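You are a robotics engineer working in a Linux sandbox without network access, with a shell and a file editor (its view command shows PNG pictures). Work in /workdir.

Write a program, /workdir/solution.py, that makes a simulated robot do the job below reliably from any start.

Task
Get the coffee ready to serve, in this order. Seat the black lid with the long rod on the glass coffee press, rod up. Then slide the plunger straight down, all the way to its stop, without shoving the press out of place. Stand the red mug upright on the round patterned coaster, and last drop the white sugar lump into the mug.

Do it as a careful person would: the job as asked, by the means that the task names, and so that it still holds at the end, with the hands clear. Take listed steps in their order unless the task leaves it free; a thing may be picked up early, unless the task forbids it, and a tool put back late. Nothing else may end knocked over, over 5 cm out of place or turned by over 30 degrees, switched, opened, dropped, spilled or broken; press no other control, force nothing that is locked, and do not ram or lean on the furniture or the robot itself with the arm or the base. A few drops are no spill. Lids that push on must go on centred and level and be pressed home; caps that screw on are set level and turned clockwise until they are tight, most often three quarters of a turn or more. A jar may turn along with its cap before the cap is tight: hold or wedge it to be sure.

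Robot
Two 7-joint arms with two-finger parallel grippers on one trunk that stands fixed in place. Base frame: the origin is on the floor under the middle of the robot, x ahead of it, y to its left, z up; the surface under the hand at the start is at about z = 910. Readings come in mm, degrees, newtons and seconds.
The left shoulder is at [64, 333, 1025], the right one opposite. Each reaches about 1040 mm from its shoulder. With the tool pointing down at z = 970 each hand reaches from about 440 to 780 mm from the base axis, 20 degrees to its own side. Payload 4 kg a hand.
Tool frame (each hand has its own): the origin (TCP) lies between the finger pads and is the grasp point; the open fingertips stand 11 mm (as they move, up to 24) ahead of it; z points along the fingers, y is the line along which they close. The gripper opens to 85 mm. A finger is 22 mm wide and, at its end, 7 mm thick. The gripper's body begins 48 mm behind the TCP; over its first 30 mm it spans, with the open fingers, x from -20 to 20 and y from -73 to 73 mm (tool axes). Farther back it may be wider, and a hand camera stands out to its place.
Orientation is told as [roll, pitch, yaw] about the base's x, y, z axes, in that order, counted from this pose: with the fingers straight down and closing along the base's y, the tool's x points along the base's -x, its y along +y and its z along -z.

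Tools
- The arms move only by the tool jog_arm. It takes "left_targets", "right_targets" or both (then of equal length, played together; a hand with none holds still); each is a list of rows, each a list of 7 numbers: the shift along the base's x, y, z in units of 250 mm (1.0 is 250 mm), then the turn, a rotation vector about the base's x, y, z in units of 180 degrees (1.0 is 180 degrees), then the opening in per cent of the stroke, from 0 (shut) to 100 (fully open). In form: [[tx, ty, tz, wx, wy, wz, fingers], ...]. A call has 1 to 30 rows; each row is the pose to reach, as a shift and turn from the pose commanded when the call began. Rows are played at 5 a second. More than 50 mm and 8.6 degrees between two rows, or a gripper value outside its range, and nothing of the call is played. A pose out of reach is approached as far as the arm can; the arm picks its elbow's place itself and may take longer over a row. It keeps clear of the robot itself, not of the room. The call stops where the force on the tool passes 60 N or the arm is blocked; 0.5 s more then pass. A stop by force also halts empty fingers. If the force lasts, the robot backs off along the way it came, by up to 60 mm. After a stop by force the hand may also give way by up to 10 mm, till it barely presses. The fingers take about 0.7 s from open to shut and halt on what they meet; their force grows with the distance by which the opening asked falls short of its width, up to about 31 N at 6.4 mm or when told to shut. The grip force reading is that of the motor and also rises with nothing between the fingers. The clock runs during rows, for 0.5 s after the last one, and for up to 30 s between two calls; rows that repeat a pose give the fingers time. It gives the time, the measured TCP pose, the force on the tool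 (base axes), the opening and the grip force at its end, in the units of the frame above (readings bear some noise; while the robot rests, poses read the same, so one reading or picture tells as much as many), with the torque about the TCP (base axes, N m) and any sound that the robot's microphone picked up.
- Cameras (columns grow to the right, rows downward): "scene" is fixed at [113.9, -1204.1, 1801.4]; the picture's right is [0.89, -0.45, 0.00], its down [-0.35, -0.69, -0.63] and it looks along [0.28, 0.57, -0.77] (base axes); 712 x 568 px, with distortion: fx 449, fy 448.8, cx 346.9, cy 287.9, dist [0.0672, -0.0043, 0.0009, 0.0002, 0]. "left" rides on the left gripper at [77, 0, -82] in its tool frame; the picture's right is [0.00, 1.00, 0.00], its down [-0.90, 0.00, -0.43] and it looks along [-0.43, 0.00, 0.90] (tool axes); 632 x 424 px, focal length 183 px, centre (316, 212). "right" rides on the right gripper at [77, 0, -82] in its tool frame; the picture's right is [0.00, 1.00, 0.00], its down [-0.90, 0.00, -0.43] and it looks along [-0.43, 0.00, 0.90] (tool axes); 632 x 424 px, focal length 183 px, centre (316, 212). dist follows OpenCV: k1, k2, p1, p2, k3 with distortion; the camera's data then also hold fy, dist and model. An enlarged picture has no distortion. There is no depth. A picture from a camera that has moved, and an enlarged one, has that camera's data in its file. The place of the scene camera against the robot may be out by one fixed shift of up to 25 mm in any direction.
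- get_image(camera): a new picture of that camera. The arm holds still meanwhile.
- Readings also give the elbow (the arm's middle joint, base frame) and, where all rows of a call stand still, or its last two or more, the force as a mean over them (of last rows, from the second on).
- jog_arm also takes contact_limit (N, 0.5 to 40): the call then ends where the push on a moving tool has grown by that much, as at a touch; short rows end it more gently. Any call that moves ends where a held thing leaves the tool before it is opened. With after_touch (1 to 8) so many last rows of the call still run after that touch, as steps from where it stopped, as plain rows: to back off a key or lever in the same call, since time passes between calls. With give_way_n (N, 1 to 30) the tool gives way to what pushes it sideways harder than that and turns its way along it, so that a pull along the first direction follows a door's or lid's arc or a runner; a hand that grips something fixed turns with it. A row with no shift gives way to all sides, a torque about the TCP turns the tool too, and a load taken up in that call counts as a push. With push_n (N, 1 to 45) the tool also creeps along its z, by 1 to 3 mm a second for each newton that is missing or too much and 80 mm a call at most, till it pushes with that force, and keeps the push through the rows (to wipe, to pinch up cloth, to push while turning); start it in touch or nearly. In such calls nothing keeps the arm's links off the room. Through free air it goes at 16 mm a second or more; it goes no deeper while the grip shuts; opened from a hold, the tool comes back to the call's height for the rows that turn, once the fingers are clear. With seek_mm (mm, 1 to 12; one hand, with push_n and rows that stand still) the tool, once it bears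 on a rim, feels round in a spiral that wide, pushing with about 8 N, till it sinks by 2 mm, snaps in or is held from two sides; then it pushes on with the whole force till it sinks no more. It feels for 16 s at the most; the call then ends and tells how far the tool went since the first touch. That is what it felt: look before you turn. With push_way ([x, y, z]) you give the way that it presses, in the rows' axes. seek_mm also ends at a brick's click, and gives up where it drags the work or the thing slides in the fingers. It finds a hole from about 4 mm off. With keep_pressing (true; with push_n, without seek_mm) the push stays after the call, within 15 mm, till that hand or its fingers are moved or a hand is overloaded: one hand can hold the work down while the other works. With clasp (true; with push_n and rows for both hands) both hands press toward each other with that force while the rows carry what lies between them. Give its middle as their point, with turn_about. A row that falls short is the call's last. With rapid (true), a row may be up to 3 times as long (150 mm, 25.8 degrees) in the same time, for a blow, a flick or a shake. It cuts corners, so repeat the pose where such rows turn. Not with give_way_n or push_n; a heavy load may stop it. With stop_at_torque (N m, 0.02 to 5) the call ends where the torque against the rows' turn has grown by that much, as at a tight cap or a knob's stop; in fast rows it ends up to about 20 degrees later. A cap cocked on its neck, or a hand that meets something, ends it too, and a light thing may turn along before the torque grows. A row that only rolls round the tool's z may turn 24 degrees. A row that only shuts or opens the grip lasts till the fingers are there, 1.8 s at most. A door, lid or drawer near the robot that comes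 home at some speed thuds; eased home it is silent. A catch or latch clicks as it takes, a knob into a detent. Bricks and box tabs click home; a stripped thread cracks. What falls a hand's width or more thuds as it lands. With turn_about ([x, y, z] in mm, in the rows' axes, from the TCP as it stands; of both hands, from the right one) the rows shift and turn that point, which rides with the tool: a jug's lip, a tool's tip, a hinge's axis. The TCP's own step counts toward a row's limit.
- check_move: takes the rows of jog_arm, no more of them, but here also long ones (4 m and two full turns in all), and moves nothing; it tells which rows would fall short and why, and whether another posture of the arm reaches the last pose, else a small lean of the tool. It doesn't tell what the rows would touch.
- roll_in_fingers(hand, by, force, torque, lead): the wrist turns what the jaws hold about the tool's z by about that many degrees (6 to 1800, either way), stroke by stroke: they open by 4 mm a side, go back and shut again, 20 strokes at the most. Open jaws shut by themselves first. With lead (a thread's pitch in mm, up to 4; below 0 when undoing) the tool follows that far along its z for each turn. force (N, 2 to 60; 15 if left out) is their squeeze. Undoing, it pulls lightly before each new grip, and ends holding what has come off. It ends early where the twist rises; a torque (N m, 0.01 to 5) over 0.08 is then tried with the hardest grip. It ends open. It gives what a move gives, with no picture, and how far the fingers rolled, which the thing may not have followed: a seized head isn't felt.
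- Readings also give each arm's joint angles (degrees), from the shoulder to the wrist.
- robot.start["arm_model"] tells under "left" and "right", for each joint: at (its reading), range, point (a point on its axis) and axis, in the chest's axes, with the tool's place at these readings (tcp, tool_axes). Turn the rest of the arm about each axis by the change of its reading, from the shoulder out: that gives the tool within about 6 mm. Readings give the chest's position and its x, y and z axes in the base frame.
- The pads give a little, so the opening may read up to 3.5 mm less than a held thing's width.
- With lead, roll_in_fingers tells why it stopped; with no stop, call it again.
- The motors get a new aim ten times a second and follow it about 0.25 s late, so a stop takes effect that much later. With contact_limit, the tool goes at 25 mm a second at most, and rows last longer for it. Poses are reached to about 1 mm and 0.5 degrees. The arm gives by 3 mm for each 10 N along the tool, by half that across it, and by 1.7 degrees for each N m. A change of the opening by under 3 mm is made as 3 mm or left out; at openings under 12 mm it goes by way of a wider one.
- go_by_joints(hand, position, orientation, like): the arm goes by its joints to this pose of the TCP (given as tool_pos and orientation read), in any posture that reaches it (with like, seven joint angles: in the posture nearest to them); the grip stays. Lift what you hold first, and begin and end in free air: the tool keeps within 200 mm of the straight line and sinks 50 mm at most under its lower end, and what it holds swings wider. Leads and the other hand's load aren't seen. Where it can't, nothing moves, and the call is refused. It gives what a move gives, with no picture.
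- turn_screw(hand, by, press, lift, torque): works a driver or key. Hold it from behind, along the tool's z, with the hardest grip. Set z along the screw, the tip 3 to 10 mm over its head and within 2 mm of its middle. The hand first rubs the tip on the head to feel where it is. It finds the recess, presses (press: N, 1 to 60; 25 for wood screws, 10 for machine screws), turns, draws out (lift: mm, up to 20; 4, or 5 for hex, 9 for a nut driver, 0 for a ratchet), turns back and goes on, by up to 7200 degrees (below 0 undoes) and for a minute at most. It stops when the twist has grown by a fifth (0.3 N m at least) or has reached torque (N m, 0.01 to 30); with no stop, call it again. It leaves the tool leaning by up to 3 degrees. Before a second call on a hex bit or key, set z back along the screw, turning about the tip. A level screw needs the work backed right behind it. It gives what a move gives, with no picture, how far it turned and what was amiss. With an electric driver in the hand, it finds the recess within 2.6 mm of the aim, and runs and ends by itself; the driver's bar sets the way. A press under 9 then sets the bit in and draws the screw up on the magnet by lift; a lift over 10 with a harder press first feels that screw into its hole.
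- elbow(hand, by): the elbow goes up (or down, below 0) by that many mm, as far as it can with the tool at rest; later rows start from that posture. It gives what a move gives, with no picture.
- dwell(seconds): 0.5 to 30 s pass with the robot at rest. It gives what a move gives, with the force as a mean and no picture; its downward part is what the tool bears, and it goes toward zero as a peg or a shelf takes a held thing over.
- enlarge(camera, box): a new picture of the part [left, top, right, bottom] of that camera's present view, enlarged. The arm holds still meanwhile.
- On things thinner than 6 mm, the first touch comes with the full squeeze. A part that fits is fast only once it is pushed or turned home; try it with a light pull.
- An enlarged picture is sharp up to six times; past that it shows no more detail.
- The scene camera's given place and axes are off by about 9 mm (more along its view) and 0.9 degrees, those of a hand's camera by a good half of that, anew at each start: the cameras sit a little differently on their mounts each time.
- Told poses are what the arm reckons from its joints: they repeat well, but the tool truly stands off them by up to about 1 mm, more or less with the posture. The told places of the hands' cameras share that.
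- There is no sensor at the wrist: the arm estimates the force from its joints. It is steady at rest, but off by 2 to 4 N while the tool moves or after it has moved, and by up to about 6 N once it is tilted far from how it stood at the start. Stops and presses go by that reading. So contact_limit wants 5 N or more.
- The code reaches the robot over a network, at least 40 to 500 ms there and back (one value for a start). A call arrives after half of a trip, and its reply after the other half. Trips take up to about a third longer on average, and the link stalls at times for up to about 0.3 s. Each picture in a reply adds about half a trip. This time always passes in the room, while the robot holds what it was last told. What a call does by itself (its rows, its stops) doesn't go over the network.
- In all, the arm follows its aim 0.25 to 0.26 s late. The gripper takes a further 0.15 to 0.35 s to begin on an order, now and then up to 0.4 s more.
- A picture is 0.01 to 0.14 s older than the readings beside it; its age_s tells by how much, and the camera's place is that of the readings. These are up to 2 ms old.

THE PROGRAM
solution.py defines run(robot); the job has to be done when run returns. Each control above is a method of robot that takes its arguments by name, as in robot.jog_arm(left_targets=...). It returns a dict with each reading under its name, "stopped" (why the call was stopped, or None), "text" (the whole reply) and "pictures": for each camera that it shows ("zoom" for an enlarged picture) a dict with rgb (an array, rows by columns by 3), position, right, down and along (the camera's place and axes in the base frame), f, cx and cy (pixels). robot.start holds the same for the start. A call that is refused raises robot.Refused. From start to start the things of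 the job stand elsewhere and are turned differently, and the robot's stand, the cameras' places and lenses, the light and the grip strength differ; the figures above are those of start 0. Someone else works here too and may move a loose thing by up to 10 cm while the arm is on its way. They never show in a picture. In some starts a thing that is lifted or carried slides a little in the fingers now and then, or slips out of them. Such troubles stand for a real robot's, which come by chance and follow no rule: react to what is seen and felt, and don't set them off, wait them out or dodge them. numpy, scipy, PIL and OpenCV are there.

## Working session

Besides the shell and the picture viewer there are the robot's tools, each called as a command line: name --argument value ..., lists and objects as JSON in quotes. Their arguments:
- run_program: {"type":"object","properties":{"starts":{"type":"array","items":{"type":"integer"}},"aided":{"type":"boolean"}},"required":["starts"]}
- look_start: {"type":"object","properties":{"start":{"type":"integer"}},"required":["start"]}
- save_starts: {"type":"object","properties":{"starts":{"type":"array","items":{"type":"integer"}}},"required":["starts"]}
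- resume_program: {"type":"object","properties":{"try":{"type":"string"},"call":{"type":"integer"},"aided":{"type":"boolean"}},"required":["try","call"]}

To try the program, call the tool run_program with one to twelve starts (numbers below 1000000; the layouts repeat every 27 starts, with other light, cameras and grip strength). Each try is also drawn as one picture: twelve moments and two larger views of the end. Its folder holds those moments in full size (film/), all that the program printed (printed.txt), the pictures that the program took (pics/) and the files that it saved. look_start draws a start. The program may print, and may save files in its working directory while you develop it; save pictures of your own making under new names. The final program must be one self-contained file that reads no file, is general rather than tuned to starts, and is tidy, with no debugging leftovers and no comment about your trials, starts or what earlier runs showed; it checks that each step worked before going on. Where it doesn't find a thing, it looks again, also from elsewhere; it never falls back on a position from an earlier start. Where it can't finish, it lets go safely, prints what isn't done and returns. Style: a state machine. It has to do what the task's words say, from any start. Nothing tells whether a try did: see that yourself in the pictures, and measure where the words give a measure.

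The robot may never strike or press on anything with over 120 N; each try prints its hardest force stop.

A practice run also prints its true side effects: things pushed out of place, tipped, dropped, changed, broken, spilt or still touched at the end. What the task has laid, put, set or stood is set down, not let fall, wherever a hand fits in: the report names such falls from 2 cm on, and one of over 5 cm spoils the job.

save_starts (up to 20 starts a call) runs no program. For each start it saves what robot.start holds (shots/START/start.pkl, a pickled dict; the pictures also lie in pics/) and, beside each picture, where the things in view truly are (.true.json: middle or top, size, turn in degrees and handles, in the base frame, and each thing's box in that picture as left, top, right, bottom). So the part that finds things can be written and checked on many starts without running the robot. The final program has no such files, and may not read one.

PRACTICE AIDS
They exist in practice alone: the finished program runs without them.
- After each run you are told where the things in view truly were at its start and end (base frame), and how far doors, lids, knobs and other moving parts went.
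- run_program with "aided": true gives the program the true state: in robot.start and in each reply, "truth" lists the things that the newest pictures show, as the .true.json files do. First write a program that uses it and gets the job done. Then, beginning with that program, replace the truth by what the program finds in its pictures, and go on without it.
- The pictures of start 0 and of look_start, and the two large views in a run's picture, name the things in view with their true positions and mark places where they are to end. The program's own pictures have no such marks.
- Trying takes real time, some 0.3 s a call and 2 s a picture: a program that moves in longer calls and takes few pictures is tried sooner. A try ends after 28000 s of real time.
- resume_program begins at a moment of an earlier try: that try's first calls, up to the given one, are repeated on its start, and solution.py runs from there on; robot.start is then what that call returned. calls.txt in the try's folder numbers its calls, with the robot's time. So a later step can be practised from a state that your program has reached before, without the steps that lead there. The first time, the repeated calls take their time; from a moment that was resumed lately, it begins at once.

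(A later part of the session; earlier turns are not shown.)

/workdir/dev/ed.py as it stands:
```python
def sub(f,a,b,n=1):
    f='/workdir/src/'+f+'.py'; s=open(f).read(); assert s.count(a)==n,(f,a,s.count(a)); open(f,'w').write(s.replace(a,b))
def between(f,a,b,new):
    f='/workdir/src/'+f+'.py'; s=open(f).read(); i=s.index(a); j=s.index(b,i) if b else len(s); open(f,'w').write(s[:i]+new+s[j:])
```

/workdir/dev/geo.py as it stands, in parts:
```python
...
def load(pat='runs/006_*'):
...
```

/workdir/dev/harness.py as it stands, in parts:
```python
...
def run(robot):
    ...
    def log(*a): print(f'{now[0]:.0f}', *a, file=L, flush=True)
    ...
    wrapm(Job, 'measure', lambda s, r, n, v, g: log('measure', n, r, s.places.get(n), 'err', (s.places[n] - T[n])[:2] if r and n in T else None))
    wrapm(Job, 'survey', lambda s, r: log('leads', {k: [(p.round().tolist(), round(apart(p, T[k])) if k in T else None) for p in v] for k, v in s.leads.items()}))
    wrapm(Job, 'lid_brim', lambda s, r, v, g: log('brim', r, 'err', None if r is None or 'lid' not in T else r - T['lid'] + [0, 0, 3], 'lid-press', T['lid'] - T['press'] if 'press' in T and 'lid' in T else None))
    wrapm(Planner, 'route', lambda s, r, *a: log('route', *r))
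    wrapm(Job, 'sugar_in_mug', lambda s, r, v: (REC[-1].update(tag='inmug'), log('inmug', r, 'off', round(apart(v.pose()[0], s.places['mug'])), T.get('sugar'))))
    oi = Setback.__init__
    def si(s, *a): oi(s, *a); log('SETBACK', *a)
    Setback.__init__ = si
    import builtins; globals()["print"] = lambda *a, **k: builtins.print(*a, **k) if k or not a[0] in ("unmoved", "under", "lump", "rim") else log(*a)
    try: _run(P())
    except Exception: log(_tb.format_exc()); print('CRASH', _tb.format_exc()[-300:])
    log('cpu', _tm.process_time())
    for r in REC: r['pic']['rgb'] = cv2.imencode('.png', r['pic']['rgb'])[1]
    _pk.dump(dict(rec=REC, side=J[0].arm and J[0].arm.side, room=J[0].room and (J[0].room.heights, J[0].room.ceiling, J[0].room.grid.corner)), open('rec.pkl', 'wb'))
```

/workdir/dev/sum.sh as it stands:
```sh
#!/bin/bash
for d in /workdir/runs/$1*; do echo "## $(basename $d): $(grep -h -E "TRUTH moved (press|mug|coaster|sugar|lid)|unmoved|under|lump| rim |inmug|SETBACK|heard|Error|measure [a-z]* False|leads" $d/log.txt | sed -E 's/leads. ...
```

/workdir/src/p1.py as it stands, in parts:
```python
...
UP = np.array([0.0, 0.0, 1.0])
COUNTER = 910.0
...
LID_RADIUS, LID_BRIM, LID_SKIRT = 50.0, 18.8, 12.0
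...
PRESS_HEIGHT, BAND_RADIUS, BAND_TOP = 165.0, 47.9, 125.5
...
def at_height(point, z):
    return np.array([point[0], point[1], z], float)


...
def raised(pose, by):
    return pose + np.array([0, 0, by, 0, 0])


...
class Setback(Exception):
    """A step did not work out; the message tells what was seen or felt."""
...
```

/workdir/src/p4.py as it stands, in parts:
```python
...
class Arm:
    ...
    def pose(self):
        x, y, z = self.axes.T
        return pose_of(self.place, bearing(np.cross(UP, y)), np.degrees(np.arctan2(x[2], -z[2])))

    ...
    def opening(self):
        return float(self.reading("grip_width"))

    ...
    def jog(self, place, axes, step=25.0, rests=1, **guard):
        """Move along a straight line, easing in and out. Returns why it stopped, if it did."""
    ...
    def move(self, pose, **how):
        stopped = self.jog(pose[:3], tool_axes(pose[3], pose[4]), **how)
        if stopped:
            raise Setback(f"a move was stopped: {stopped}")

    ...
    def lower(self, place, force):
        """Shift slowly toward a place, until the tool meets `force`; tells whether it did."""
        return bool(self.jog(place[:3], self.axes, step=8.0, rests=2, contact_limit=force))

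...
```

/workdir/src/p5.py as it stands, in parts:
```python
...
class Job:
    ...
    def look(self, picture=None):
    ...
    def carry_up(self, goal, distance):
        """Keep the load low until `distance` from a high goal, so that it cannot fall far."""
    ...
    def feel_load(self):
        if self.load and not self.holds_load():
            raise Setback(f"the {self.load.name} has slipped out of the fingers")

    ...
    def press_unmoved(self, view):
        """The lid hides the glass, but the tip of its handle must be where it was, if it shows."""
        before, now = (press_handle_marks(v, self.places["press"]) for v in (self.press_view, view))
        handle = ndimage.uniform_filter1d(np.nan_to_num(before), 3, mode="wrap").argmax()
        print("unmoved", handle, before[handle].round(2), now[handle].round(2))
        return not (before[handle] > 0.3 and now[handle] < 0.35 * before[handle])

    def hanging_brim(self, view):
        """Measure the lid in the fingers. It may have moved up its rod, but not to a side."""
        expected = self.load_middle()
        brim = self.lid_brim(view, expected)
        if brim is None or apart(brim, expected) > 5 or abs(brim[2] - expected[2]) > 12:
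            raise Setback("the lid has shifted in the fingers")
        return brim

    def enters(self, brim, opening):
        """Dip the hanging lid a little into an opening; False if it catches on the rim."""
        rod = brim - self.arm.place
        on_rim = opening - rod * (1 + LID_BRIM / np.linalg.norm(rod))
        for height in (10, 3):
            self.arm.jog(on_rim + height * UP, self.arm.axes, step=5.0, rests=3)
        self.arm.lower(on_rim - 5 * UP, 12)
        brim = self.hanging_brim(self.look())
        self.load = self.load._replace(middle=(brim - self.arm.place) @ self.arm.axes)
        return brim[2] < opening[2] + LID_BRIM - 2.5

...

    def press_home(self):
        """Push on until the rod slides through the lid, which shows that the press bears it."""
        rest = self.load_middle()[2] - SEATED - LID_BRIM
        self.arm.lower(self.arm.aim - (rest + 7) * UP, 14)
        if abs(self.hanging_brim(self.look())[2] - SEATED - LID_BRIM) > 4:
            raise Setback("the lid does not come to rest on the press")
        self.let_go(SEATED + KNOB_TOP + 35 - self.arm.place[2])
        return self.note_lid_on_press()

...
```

```bash
cd /workdir && ls runs/025_start53 && sed -n 40,46p runs/025_start53/calls.txt | cut -c1-300; cat > dev/t20.py <<'E'
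import re,glob,numpy as np
def vec(s): return np.array([float(x) for x in s.split()])
for d in sorted(glob.glob('runs/0[12][0-9]_*')):
    if d[5:8]<'019': continue
    L=open(d+'/log.txt').read().split('\n'); press=None; pose=None; out=[]; st=''
    hov=None
    for l in L:
        if '==' in l: st=l.split()[-1]
        m=re.search(r'measure press True \[(.*?)\]',l)
        if m: press=vec(m[1])[:2]
        m=re.search(r'pic \d+ \[(.*?)\]',l)
        if m: pose=vec(m[1])
        m=re.search(r'brim \[(.*?)\] err \[(.*?)\]',l)
        if m and st=='seat_lid':
            b=vec(m[1]); e=vec(m[2])[:2]; h=np.radians(pose[3]); R=np.array([[np.cos(h),np.sin(h)],[-np.sin(h),np.cos(h)]])
            ax=min([np.array(a) for a in((515,-292),(342,515),(392,465))],key=lambda a:np.linalg.norm(a-press))
            if 1100<b[2]<1122: hov=(R@(e-(press-ax)),R@(b[:2]-pose[:2]),pose[4],b[2]-pose[2])
            elif 1084<b[2]<1097 and hov is not None:
                out.append(f"{'OK' if b[2]<1089.5 else 'xx'} bias{hov[0].round(1)} hang{hov[1].round(1)} dt{pose[4]-hov[2]:.1f}"); hov=None
    print(d[5:], ' | '.join(out))
E
python3 dev/t20.py | sed -E 's/ +/ /g' | cut -c1-260
```

```text
calls.txt
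film
film.png
log.txt
pics
printed.txt
rec.pkl
solution.py
40 70.6 s jog_arm
41 72.8 s jog_arm
42 75.2 s jog_arm
43 78.7 s jog_arm
44 81.5 s jog_arm
45 83.1 s go_by_joints
46 83.2 s get_image
019_start10 OK bias[-0.1 -0.5] hang[0.1 0.3] dt0.0
019_start11 OK bias[-0.3 0.2] hang[-1.2 0.4] dt-0.1
019_start12 xx bias[-0.4 0.3] hang[-0.5 -0.4] dt0.9 | OK bias[-0.2 0.3] hang[ 1. -0.1] dt0.0
019_start4 OK bias[49.1 -8.9] hang[-0.6 0.1] dt0.0
019_start6 OK bias[-0.5 0.1] hang[-0.2 0. ] dt0.0
019_start7 OK bias[ -9.9 -49. ] hang[-0.9 0.2] dt0.0
019_start8 OK bias[-0.4 1. ] hang[-0.1 0.2] dt0.1
019_start9 OK bias[49.3 -9.1] hang[-0.2 -0.5] dt0.0
020_start11 OK bias[-0.2 -0.7] hang[ 0.4 -0.1] dt-0.1
020_start15 OK bias[49. -8.5] hang[-1.1 0.1] dt0.0
020_start4 OK bias[48.9 -8.8] hang[-1.8 0.4] dt0.0
020_start7 OK bias[ -9. -49.] hang[-0.1 -0.1] dt0.0
020_start8 OK bias[ 0.4 -0.5] hang[ 0.3 -0.1] dt0.0
020_start9 OK bias[49.2 -8.4] hang[-0.1 0.4] dt0.0
021_start17 OK bias[49.1 -9.9] hang[0.1 0.6] dt-0.1
021_start18 
021_start19 
021_start20 
021_start24 OK bias[49.4 -3.1] hang[-1. 0.2] dt-0.1
021_start25 OK bias[0.6 0. ] hang[-0.3 0.1] dt0.0
021_start9 OK bias[49.6 -6.8] hang[-1. 0.8] dt0.0
022_start13 OK bias[ 0.2 -0.1] hang[-1.3 -0.2] dt0.0
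022_start14 OK bias[49.2 -6.5] hang[0.1 0.2] dt0.0
022_start18 OK bias[48.3 -9.8] hang[-0.2 -0.2] dt0.0
022_start19 OK bias[-0.2 -0.4] hang[-0.5 0.1] dt0.0
022_start20 OK bias[0.1 0.2] hang[-0.7 0.2] dt0.0
022_start24 OK bias[49.3 -2.9] hang[0.3 0.1] dt0.0
023_start43 OK bias[0.3 0.4] hang[ 0.4 -0.3] dt0.0
023_start48 OK bias[0.2 0.1] hang[-0.3 0.4] dt0.0
023_start49 OK bias[-0.4 -0. ] hang[-0.8 -0.2] dt0.4
023_start50 OK bias[49.4 -6.9] hang[-0.7 -0. ] dt-0.1
023_start53 OK bias[-0.1 -0.5] hang[-2.3 0.2] dt0.0
023_start54 OK bias[ 0.4 -0.5] hang[-0.3 -0.1] dt0.0
023_start55 
023_start56 OK bias[-28.2 24.1] hang[-0.2 0.1] dt0.0
024_start49 OK bias[-0.1 0. ] hang[-0.2 0.3] dt0.0
024_start53 
024_start55 OK bias[ 0.1 -0.4] hang[ 0.4 -0.2] dt0.0
024_start56 OK bias[-0.7 -0.2] hang[-0.3 -0.1] dt0.0
024_start57 OK bias[-0.3 0. ] hang[-0.5 0.3] dt0.0
024_start59 OK bias[-0.2 0.6] hang[0. 0.6] dt0.0
024_start60 OK bias[-0.9 0.1] hang[-2.5 -0.1] dt0.0
024_start64 OK bias[ 0.3 -0.1] hang[0.1 0.2] dt0.0
025_start49 OK bias[ 0.2 -0.4] hang[-5.3 -0.3] dt0.0
025_start53 xx bias[0.4 0. ] hang[-2.7 0.4] dt0.3 | xx bias[-0.2 -0.7] hang[-2.8 0.4] dt0.2 | xx bias[ 0.2 -0.4] hang[-2.8 0.4] dt0.2 | xx bias[-0.3 -0.3] hang[-2.8 0.3] dt0.1 | xx bias[-0.2 -0.4] hang[-2.9 0.4] dt0.2 | OK bias[-0.6 -0.5] hang[-2.8 0.4] dt0.0
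025_start55 OK bias[-0.3 0. ] hang[-0.1 -0.3] dt0.0
025_start56 xx bias[ 0.3 -0.4] hang[-3.6 -0.4] dt0.4 | xx bias[ 0.3 -0.7] hang[-3.6 0.5] dt0.6 | xx bias[ 0.2 -0.1] hang[-3.5 0.5] dt0.4 | OK bias[-0.5 -0.2] hang[-3.5 0.5] dt0.0
025_start59 OK bias[0.6 0.4] hang[-3.8 0.4] dt-0.1
025_start60 xx bias[-0.5 -0.1] hang[-2.1 0. ] dt0.3 | xx bias[-0.5 -0.1] hang[-2.1 0. ] dt0.3 | OK bias[-0.2 -0.6] hang[-1.8 0. ] dt-0.1
```

```bash
cd /workdir && cat dev/t7.py; python3 dev/t7.py 025_start53 14 18 19 20; sed -n 1,200p src/p3.py
```

```text
exec(open('dev/lib.py').read())
d=recs(sys.argv[1])
idx=[int(a) for a in sys.argv[2:]]
mont([show(d['view'](i)) for i in idx],'view/a.png',3,632,424,[str(i) for i in idx])

# ------------------------------------------------------------------ finding things
# A *_score function rates every cell of a grid from 0 to 1 as the place of that thing.

def darkness(view):
    return ramp(view.light, 0.55, 0.35) * ramp(view.red, 0.4, 0.25)


def mug_colour(view):
    return ramp(view.red, 0.1, 0.25) * ramp(view.yellow - 0.45 * view.red, 0.06, 0.0)


def sharpness(image, blur):
    """Large at sharp edges, small on soft shadows."""
    return np.abs(ndimage.gaussian_filter(image, blur) - ndimage.gaussian_filter(image, 2.6 * blur))


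def over_views(scores):
    """Mean over the views that show a cell, a little lower where few of them do."""
    return np.nansum(scores, 0) / (np.isfinite(scores).sum(0) + 0.05 * len(scores))


def bare_in_any(views, grid, z=COUNTER):
    return np.max([np.nan_to_num(view.plan(view.bare, grid, z)) for view in views], 0)


def lid_score(views, grid):
    z, scores = COUNTER + LID_BRIM, []
    for view in views:
        dark = view.plan(darkness(view), grid, z)
        halo = grid.ring_mean(view.plan(view.bare, grid, z), 58, 68)
        scores.append(ramp(grid.ring_mean(dark, 0, 45), 0.5, 0.95) * ramp(halo, 0.2, 0.7)
                      * ramp(grid.ring_mean(dark, 56, 72), 0.55, 0.2))
    return over_views(scores)


def press_score(views, grid):
    """The glass looks different from every side, but it always hides a round patch."""
    bare = bare_in_any(views, grid)
    grey = over_views([grid.ring_mean(view.plan(ramp(view.red, 0.25, 0.12), grid, z), 0, 36)
                       for view in views for z in (COUNTER + 15, COUNTER + 60)])
    low = grid.ring_mean(bare_in_any(views, grid, COUNTER + 120), 0, 44)
    hugged = grid.ring_mean(bare, 53, 59) - 3 * grid.ring_mean(bare, 0, 46)
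    return ramp(hugged, 0.1, 0.7) * ramp(grey, 0.5, 0.8) * ramp(low, 0.4, 0.1)


def band_score(views, grid):
    """From nearly overhead the press shows as a black band within pale glass."""
    scores = []
    for view in views:
        black = view.plan(ramp(view.light, 0.35, 0.15), grid, COUNTER + BAND_TOP)
        band = grid.ring_mean(black, 42, 47) - grid.ring_mean(black, 49, 55)
        scores.append(ramp(band, 0.1, 0.5) * ramp(grid.ring_mean(black, 0, 40), 0.3, 0.6))
    return over_views(scores)


def mug_score(views, grid):
    z, scores = COUNTER + MUG_HEIGHT, []
    for view in views:
        red = cv2.dilate(mug_colour(view), np.ones((3, 3)))
        pale = ramp(view.red, 0.25, 0.12) * ramp(view.light, 0.12, 0.25)
        rim = grid.ring_mean(view.plan(red, grid, z), 36, 42)
        inside = grid.ring_mean(view.plan(pale, grid, z), 0, 32)
        halo = grid.ring_mean(view.plan(view.bare, grid, z), 50, 80)
        scores.append(ramp(rim, 0.3, 0.9) * ramp(inside, 0.6, 0.95) * ramp(halo, 0.02, 0.25))
    return over_views(scores)


def coaster_score(views, grid):
    """A flower: a pink heart within orange petals within a pale border."""
    z, scores = COUNTER + COASTER_HEIGHT, []
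    for view in views:
        red, yellow = view.plan(view.red, grid, z), view.plan(view.yellow, grid, z)
        heart = grid.ring_mean(red - yellow, 0, 9) - grid.ring_mean(red - yellow, 16, 25)
        petals = grid.ring_mean(red + yellow, 14, 25) - grid.ring_mean(red + yellow, 38, 44)
        halo = grid.ring_mean(view.plan(view.bare, grid, z), 56, 68)
        scores.append(ramp(heart, 0.02, 0.2) * ramp(petals, 0.05, 0.3) * ramp(halo, 0.1, 0.6))
    return over_views(scores)


def sugar_score(views, grid):
    """A small pale island of sharp edges on the smooth counter."""
    z, scores = COUNTER + SUGAR_HEIGHT / 2, []
    for view in views:
        edges = view.plan(sharpness(np.log(view.light + 0.05), 0.7), grid, z)
        island = grid.ring_mean(edges, 0, 12) / (grid.ring_mean(edges, 17, 23) + 0.002)
        other = np.maximum(darkness(view), ramp(np.abs(view.red) + np.abs(view.yellow), 0.15, 0.3))
        pale = ramp(grid.ring_mean(view.plan(other, grid, z), 0, 18), 0.15, 0.04)
        scores.append(ramp(np.log(island + 1e-3), 0.1, 2) * pale)
    return over_views(scores) * ramp(grid.ring_mean(bare_in_any(views, grid), 16, 26), 0.5, 0.8)


def peaks(score, grid, least, count=3):
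    """The best places of a score map, best first and well apart."""
    score, places = np.nan_to_num(score), []
    while len(places) < count and score.max() >= least:
        near = grid.distance(grid.xy[np.unravel_index(score.argmax(), score.shape)])
        top = (near < 15) & (score > 0.9 * score.max())
        places.append(grid.xy[top].mean(0))
        score = np.where(near < 60, 0, score)
    return places


Circle = namedtuple("Circle", "centre support")


def fit_circle(view, image, centre, radius, reach, rise=0.08, any_height=False):
    """Fit a level circle across which `image` rises outward, within `reach` mm of a guess.

    Its height is kept as guessed unless `any_height` asks for it from the apparent size.
    The support is the share of the circle's unhidden part that lies on such an edge.
    """
    spokes = unit(np.arange(0.0, 360.0, 3.0))
    image = np.where(view.covered, np.nan, image).astype(np.float32)
    guess = np.array(centre, float)
    free = [1, 1, any_height]

    def outline(shift):
        uv = view.project(guess + shift * free + radius * spokes)
        outward = view.project(guess + shift * free + (radius + 1) * spokes) - uv
        scale = np.linalg.norm(outward, axis=1)
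        return uv, outward / scale[:, None], scale

    def gaps(shift):
        uv, normals, scale = outline(shift)
        return ((found - uv) * normals).sum(1) / scale * (size > rise)

    shift = np.zeros(3)
    for width in (reach, reach / 2, 1.5, 1.0):
        uv, normals, scale = outline(shift)
        pixels = np.clip(round(width * np.median(scale)), 1.5, 60)
        found, size = rising_edges(image, uv, normals, pixels)
        shift = least_squares(lambda s: np.r_[gaps(s), s / 100], shift,
                              loss="cauchy", f_scale=max(0.3, width / 5)).x
    seen = np.isfinite(sample(image, uv[None])[0]).sum()
    on_edge = ((size > rise) & (np.abs(gaps(shift)) < 1.0)).sum()
    return Circle(guess + shift * free, on_edge / max(seen, 0.4 * len(spokes)))


def handle_bearing(views, base):
    """The way that the handle points from the axis of the mug that stands on `base`."""
    bearings = np.arange(-180.0, 180.0, 2.0)
    loop = np.array([[52, 74], [60, 73], [68, 68], [73, 58], [74, 48], [73, 38], [68, 26]])
    points = base + unit(bearings)[:, None] * loop[:, :1] + UP * loop[:, 1:]
    aside = 13 * unit(bearings + 90)[:, None]
    scores = []
    for view in views:
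        red = np.where(view.covered, np.nan, mug_colour(view)).astype(np.float32)
        on, left, right = (sample(red, view.project(points + k * aside)) for k in (0, 1, -1))
        scores.append(np.nan_to_num(on - (left + right) / 2).mean(1))
    score = ndimage.gaussian_filter1d(np.mean(scores, 0), 1.5, mode="wrap")
    return bearings[score.argmax()], score.max()


def press_handle_marks(view, press):
    """How clearly the tip of the press's black handle shows at each bearing; NaN if hidden."""
    light = np.where(view.covered, np.nan, np.log(view.light + 0.05)).astype(np.float32)
    bearings = np.arange(360.0)[:, None]
    out, aside = np.array([[75, 0], [82, 0], [78, 9], [78, -9], [93, 0]]).T[..., None]
    points = out * unit(bearings) + aside * unit(bearings + 90)
    levels = sample(light, view.project(at_height(press, COUNTER + BAND_TOP) + points))
    return levels[:, 2:].min(1) - levels[:, :2].max(1)


Lump = namedtuple("Lump", "centre bearing")


def fit_lump(view, place, reach, wanted=True):
    """The top of the lump, flat or on its side, within `reach` mm of a place at its height.

    Only the `wanted` pixels count. It must have four sharp sides and no detail on or around it.
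    """
    grid, stamp = Grid(place, reach + 24, 0.5), Grid((0, 0), 12, 0.5).xy
    light = view.plan(np.where(wanted, np.log(view.light + 0.05), np.nan), grid, place[2])
    slopes = np.nan_to_num(np.stack(np.gradient(ndimage.gaussian_filter(light, 1, radius=2)), -1))
    slopes -= ndimage.gaussian_filter(slopes, (4, 4, 0))
    contrast, centre, faces = 0.0, place, 0.0
    for angle, depth in product(np.arange(0.0, 180.0, 4.0), (SUGAR_WIDTH, SUGAR_HEIGHT)):
        score = grid.distance(place) < reach
        for side, (size, length) in enumerate([(SUGAR_WIDTH, depth), (depth, SUGAR_WIDTH)] * 2):
            out, along = unit(angle + 90 * side)[:2], unit(angle + 90 * side + 90)[:2]
            line = np.exp(-(2 * stamp @ out - size) ** 2) * (np.abs(stamp @ along) < length / 2 - 1)
            edge = np.abs(cv2.filter2D(slopes @ out, -1, line / line.sum()))
            score = score * (6 * edge + 0.01) ** 0.25
        if score.max() > contrast:
            cell = np.unravel_index(score.argmax(), score.shape)
            contrast, centre, faces = score.max(), at_height(grid.xy[cell], place[2]), angle
    detail, away = np.nan_to_num(sharpness(light, 1.1)), grid.distance(centre)
    roughness = max(detail[away < 4].mean(), np.median(detail[(away > 16) & (away < 24)]))
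    print("lump", round(contrast, 2), round(contrast / roughness))
    return Lump(centre, faces) if contrast > max(0.1, 15 * roughness) else None
```

View /workdir/view/a.png

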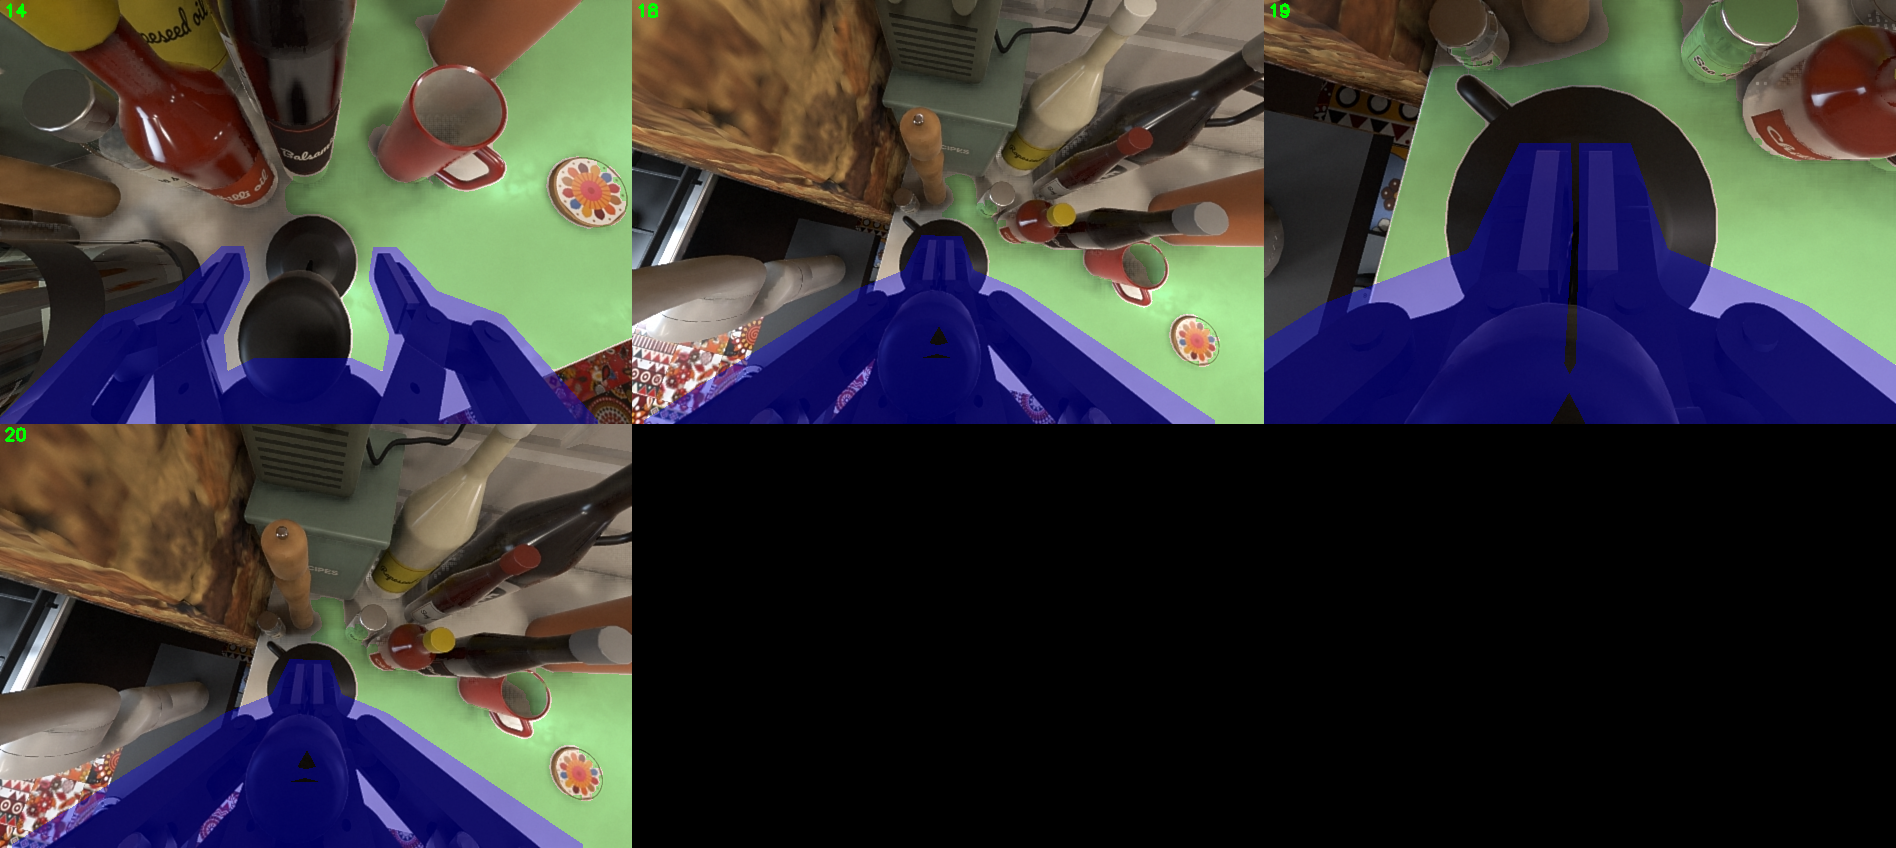

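```bash
cd /workdir && cat > /tmp/e.py <<'E'
exec(open('dev/ed.py').read())
s=open('src/p5.py').read()
a=s.index('    def enters(self'); b=s.index('    def press_home(self')
new='''    def dip(self, brim, opening):
        """Lower the hanging lid a little way into an opening.

        Returns None if it enters; else the side on which it catches, from how the wrist gives.
        """
        rod = brim - self.arm.place
        axis = (rod / np.linalg.norm(rod) - UP) / 2    # it may have swung or slid aside
        on_rim = opening - rod - LID_BRIM * axis
        for height in (10, 3):
            self.arm.jog(on_rim + height * UP, self.arm.axes, step=5.0, rests=3)
        unloaded = self.arm.axes
        self.arm.lower(on_rim - 5 * UP, 12)
        give = Rotation.from_matrix(self.arm.axes @ unloaded.T).as_rotvec(degrees=True)
        brim = self.hanging_brim(self.look())
        self.load = self.load._replace(middle=(brim - self.arm.place) @ self.arm.axes)
        if brim[2] < opening[2] + LID_BRIM - 2.5:
            return None
        side = np.cross(UP, give)
        print("side", side.round(2).tolist())
        return side / max(np.linalg.norm(side), 0.15)

    def seat_lid(self):
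        """The lid has about a millimetre of play in the glass; it is never dragged on the rim."""
        aim = at_height(self.places["press"], COUNTER + PRESS_HEIGHT)
        hover = raised(self.target, 35)
        self.carry_up(raised(hover, 22), 125)
        self.hanging_brim(self.look())
        for _ in range(6):
            self.arm.move(hover, step=8.0, rests=2)
            self.feel_load()
            view = self.look()
            brim = self.hanging_brim(view)
            if not self.press_unmoved(view):
                raise Setback("the press no longer stands where it was measured")
            caught = self.dip(brim, aim)
            if caught is None:
                return self.press_home()
            aim = aim - 0.7 * caught
        raise Setback("the lid does not go into the glass")

'''
open('src/p5.py','w').write(s[:a]+new+s[b:])
E
python3 /tmp/e.py; sed -i 's/("unmoved", "under", "lump", "rim")/("unmoved", "under", "lump", "rim", "side")/' dev/harness.py; sed -i 's/unmoved|under|lump| rim /side| rim |under/' dev/sum.sh; dev/build.sh harness; cat src/p1.py src/p2.py
```

```text
1541 solution.py
"""Get the coffee ready: lid on the press, plunger down, mug on the coaster, sugar in the mug.

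Lengths are in mm, angles in degrees and forces in N, in the robot's base frame.
"""
from collections import Counter, namedtuple
from contextlib import suppress
from enum import Enum
from itertools import product

import cv2
import numpy as np
from scipy import ndimage
from scipy.optimize import least_squares
from scipy.spatial.transform import Rotation

UP = np.array([0.0, 0.0, 1.0])
COUNTER = 910.0

# Sizes of the things. Heights count from each thing's own base.
LID_RADIUS, LID_BRIM, LID_SKIRT = 50.0, 18.8, 12.0
ROD_WIDTH, KNOB_TOP, PLUNGER_TRAVEL = 5.0, 187.0, 130.0
PRESS_HEIGHT, BAND_RADIUS, BAND_TOP = 165.0, 47.9, 125.5
MUG_RADIUS, MUG_BORE, MUG_HEIGHT, HANDLE_REACH = 40.0, 37.1, 90.0, 79.0
MUG_FLOOR_RADIUS, MUG_DEPTH = 35.0, 83.0
COASTER_RADIUS, COASTER_HEIGHT = 46.0, 6.0
SUGAR_WIDTH, SUGAR_HEIGHT = 16.0, 12.0

# The arm and the gripper.
UPPER_ARM, FOREARM, HAND = 420.8, 314.3, 309.5
STROKE = 85.0


# ------------------------------------------------------------------ geometry

def unit(angle):
    """Level unit vectors for the given bearings."""
    a = np.radians(angle)
    return np.stack([np.cos(a), np.sin(a), np.zeros_like(a)], -1)


def bearing(vector):
    return np.degrees(np.arctan2(vector[..., 1], vector[..., 0]))


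def wrap(angle, period=360.0):
    return (angle + period / 2) % period - period / 2


def at_height(point, z):
    return np.array([point[0], point[1], z], float)


def apart(a, b):
    """Level distance between two places."""
    return float(np.hypot(a[0] - b[0], a[1] - b[1]))


def turn(rotation_vector):
    return Rotation.from_rotvec(rotation_vector, degrees=True).as_matrix()


def tool_axes(heading, tilt):
    """Fingers leaning from straight down toward `heading`, jaws level, camera on top."""
    tilt = np.radians(tilt)[..., None]
    x = unit(heading) * np.cos(tilt) + UP * np.sin(tilt)
    z = unit(heading) * np.sin(tilt) - UP * np.cos(tilt)
    return np.stack([x, np.cross(z, x), z], -1)


def pose_of(place, heading, tilt):
    """A pose is [x, y, z, heading, tilt] of the tool."""
    return np.array([*place, heading, tilt], float)


def raised(pose, by):
    return pose + np.array([0, 0, by, 0, 0])


FINGERS_DOWN = tool_axes(180.0, 0.0)


class Setback(Exception):
    """A step did not work out; the message tells what was seen or felt."""


class Blocked(Setback):
    """By the map of the room, the arm has no safe pose or way."""


class Missing(Setback):
    """A thing was searched for from many places, in vain."""


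# ------------------------------------------------------------------ pictures

def sample(image, uv):
    """Image values at pixel coordinates; NaN outside the picture."""
    uv = np.float32(uv - 0.5)
    return cv2.remap(image, uv[..., 0], uv[..., 1], cv2.INTER_LINEAR,
                     borderMode=cv2.BORDER_CONSTANT, borderValue=(np.nan,) * 3)


def rising_edges(image, uv, normals, reach):
    """The steepest rise within `reach` pixels along each normal: its place and its size."""
    steps = np.arange(-reach - 1.5, reach + 1.51, 0.5)
    profile = sample(image, uv[:, None] + steps[:, None] * normals[:, None])
    rise = np.nan_to_num(profile[:, 4:] - profile[:, :-4])
    rows, best = np.arange(len(uv)), rise[:, 1:-1].argmax(1) + 1
    before, peak, after = rise[rows, best - 1], rise[rows, best], rise[rows, best + 1]
    shift = np.clip(0.5 * (before - after) / np.minimum(before - 2 * peak + after, -1e-6), -1, 1)
    return uv + (steps[best + 2] + 0.5 * shift)[:, None] * normals, peak


def ramp(value, low, high):
    return np.clip((value - low) / (high - low), 0, 1)


class Mount:
    """Where the hand camera sits on the gripper, measured from the gripper's own outline."""

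    ORIGIN = np.array([77.0, 0.0, -81.5])
    AXES = turn([0, -25.5, 0]) @ np.array([[0.0, -1, 0], [1, 0, 0], [0, 0, 1]])
    # Straight edges of one half of the open gripper, in the tool frame.
    EDGES = np.array([[[11.81, -72.66, -54.53], [12.34, -73.67, -42.06]],
                      [[10.10, -48.52, 9.43], [10.04, -43.53, 9.19]],
                      [[7.50, -42.52, 10.57], [-8.50, -42.64, 10.45]],
                      [[-11.17, -43.10, 5.30], [-11.37, -43.13, -22.70]],
                      [[9.76, -13.03, -48.02], [9.58, -7.93, -47.97]],
                      [[9.85, -5.19, -48.83], [9.95, -0.17, -50.17]]])

    def __init__(self):
        self.offset = np.zeros(6)
        self.brightest = 0.0
        self.quality = 0.0

    def pose(self, offset=None):
        offset = self.offset if offset is None else offset
        return self.ORIGIN + offset[:3], self.AXES @ turn(offset[3:])

    def project(self, picture, points, offset=None):
        origin, axes = self.pose(offset)
        local = (points - origin) @ axes
        return [picture["cx"], picture["cy"]] + picture["f"] * local[..., :2] / local[..., 2:]

    def calibrate(self, picture):
        """Refit with one more picture of the open gripper. The dark fingers stay where they
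        are while the background changes, so the brightest of all pictures shows them best."""
        self.brightest = np.maximum(self.brightest, np.float32(picture["rgb"]).mean(2) / 255)
        ends = np.concatenate([self.EDGES, self.EDGES[:, ::-1] * [1, -1, 1]])
        points = np.linspace(ends[:, 0], ends[:, 1], 8, axis=1)

        def outline(offset):
            uv = self.project(picture, points, offset)
            along = uv[:, -1] - uv[:, 0]
            normals = along[:, ::-1] * [1, -1] / np.linalg.norm(along, axis=1, keepdims=True)
            return uv.reshape(-1, 2), np.repeat(normals, 8, 0)

        def misfit(offset):
            uv, normals = outline(offset)
            gaps = ((found - uv) * normals).sum(1) * (rise > 0.06)
            return np.r_[gaps / 0.3, offset[:3] / 5, offset[3:] / 0.5]

        shifts = np.array(list(product(np.arange(-15, 15.1, 1.25), repeat=3)))
        uv = self.project(picture, points.reshape(-1, 3) - shifts[:, None], np.zeros(6))
        step = 2.5 * outline(np.zeros(6))[1]
        contrast = sample(self.brightest, uv + step) - sample(self.brightest, uv - step)
        best = np.nan_to_num(contrast).clip(-0.2, 0.2).sum(1).argmax()
        self.offset = np.r_[shifts[best], 0, 0, 0]
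        for reach in (5, 3, 2, 1.5):
            found, rise = rising_edges(self.brightest, *outline(self.offset), reach)
            fit = least_squares(misfit, self.offset, loss="cauchy", f_scale=reach)
            self.offset = fit.x
        self.quality = np.mean((rise > 0.06) & (np.abs(fit.fun[:-6]) < 2))
        if self.quality < 0.5:
            self.offset = np.zeros(6)

    def hidden(self, picture, opening):
        """Mask of the pixels that the gripper covers."""
        half = np.array([[14, -73, -66], [14, -75, -35], [14, -56, -24], [11, -52, 11],
                         [11, -42, 11], [-11, -42, 11], [-11, -42, -26], [-13, -33, -42],
                         [10, -15, -47]], float)
        half[1:8] += np.array([0, 0.5, 0.15]) * (STROKE - opening)
        uv = self.project(picture, np.concatenate([half, half[::-1] * [1, -1, 1]]))
        mask = np.zeros(picture["rgb"].shape[:2], np.uint8)
        cv2.fillPoly(mask, [np.int32(np.concatenate([uv, uv[[-1, 0]] + [0, 2000]]))], 1)
        return cv2.dilate(mask, np.ones((7, 7), np.uint8)) > 0


class View:
    """One picture with its camera's pose, colours balanced on the white counter."""

    def __init__(self, picture, mount=None, tool=None, opening=STROKE):
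        self.picture, self.mount, self.tool = picture, mount, tool
        self.f, self.centre = picture["f"], np.array([picture["cx"], picture["cy"]])
        rgb = np.float32(picture["rgb"]) / 255
        if np.any(picture.get("dist", 0)):
            lens = np.array([[self.f, 0, self.centre[0]], [0, self.f, self.centre[1]], [0, 0, 1]])
            given = lens.copy()
            given[1, 1] = picture.get("fy", self.f)
            rgb = cv2.undistort(rgb, given, np.array(picture["dist"], float), None, lens)
        self.covered = mount.hidden(picture, opening) if mount else np.zeros(rgb.shape[:2], bool)

        soft = cv2.GaussianBlur(rgb, (0, 0), 1.2)
        grey = soft.mean(2)
        slope = np.hypot(*np.gradient(grey)) / (grey + 0.05)
        plain = (cv2.blur(slope, (9, 9)) < 0.015) & (soft.min(2) > 0.6 * soft.max(2))
        plain &= grey > 0.6 * np.percentile(grey, 97)
        white = np.median(soft[plain] if plain.any() else soft.reshape(-1, 3), 0)
        r, g, b = np.moveaxis(rgb / white, 2, 0)
        self.light = (r + g + b) / 3
        self.red = (r - g) / (r + 0.1)
        self.yellow = (g - b) / (r + 0.1)

        glare = soft.min(2) > 0.8
        soft /= white
        bare = (soft.mean(2) > 0.45) & (glare | (soft.min(2) > 0.8 * soft.max(2))) & (slope < 0.07)
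        bare = cv2.morphologyEx(np.uint8(bare & ~self.covered), cv2.MORPH_OPEN, np.ones((5, 5)))
        labels = ndimage.label(bare)[0]
        areas = np.bincount(labels.ravel(), plain.ravel()) * (np.arange(labels.max() + 1) > 0)
        self.bare = np.float32(areas[labels] > 0.15 * areas.max())

    def pose(self):
        if self.mount is None:
            axes = np.column_stack([self.picture[k] for k in ("right", "down", "along")])
            return np.array(self.picture["position"], float), axes
        (place, axes), (origin, camera) = self.tool, self.mount.pose()
        return place + axes @ origin, axes @ camera

    def project(self, points):
        origin, axes = self.pose()
        local = (points - origin) @ axes
        return self.centre + self.f * local[..., :2] / np.maximum(local[..., 2:], 1e-2)

    def on_plane(self, uv, z):
        origin, axes = self.pose()
        rays = np.insert((uv - self.centre) / self.f, 2, 1.0, -1) @ axes.T
        return origin + rays * (z - origin[2]) / rays[..., 2:]

    def disc(self, middle, radius):
        """Mask of the pixels that look through a level disc."""
        pixels = np.moveaxis(np.indices(self.light.shape)[::-1], 0, -1)
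        return np.linalg.norm(self.on_plane(pixels, middle[2]) - middle, axis=-1) < radius

    def plan(self, image, grid, z):
        """An image as it lies on the level plane z, over a grid; NaN where it is not seen."""
        seen = np.where(self.covered, np.nan, image).astype(np.float32)
        return sample(seen, self.project(grid.points(z)))


class Grid:
    """Square cells around a place; the first index runs along x, the second along y."""

    def __init__(self, middle, half, cell):
        self.cell = cell
        self.corner = np.array(middle[:2], float) - half
        steps = np.arange(0, 2 * half + cell / 2, cell)
        self.xy = self.corner + np.stack(np.meshgrid(steps, steps, indexing="ij"), -1)

    def points(self, z):
        return np.insert(self.xy, 2, z, -1)

    def distance(self, place):
        return np.linalg.norm(self.xy - place[:2], axis=-1)

    def ring_mean(self, plan, inner, outer):
        """Mean of a plan over a ring around each cell; NaN where most of the ring is unseen."""
        radius = Grid((0, 0), np.ceil(outer / self.cell) * self.cell, self.cell).distance([0, 0])
        kernel = np.float32((radius >= inner) & (radius <= outer))
        total, share = (cv2.filter2D(np.float32(layer), -1, kernel / kernel.sum(),
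                                     borderType=cv2.BORDER_CONSTANT)
                        for layer in (np.nan_to_num(plan), np.isfinite(plan)))
        return np.where(share > 0.55, total / np.maximum(share, 0.1), np.nan)
```

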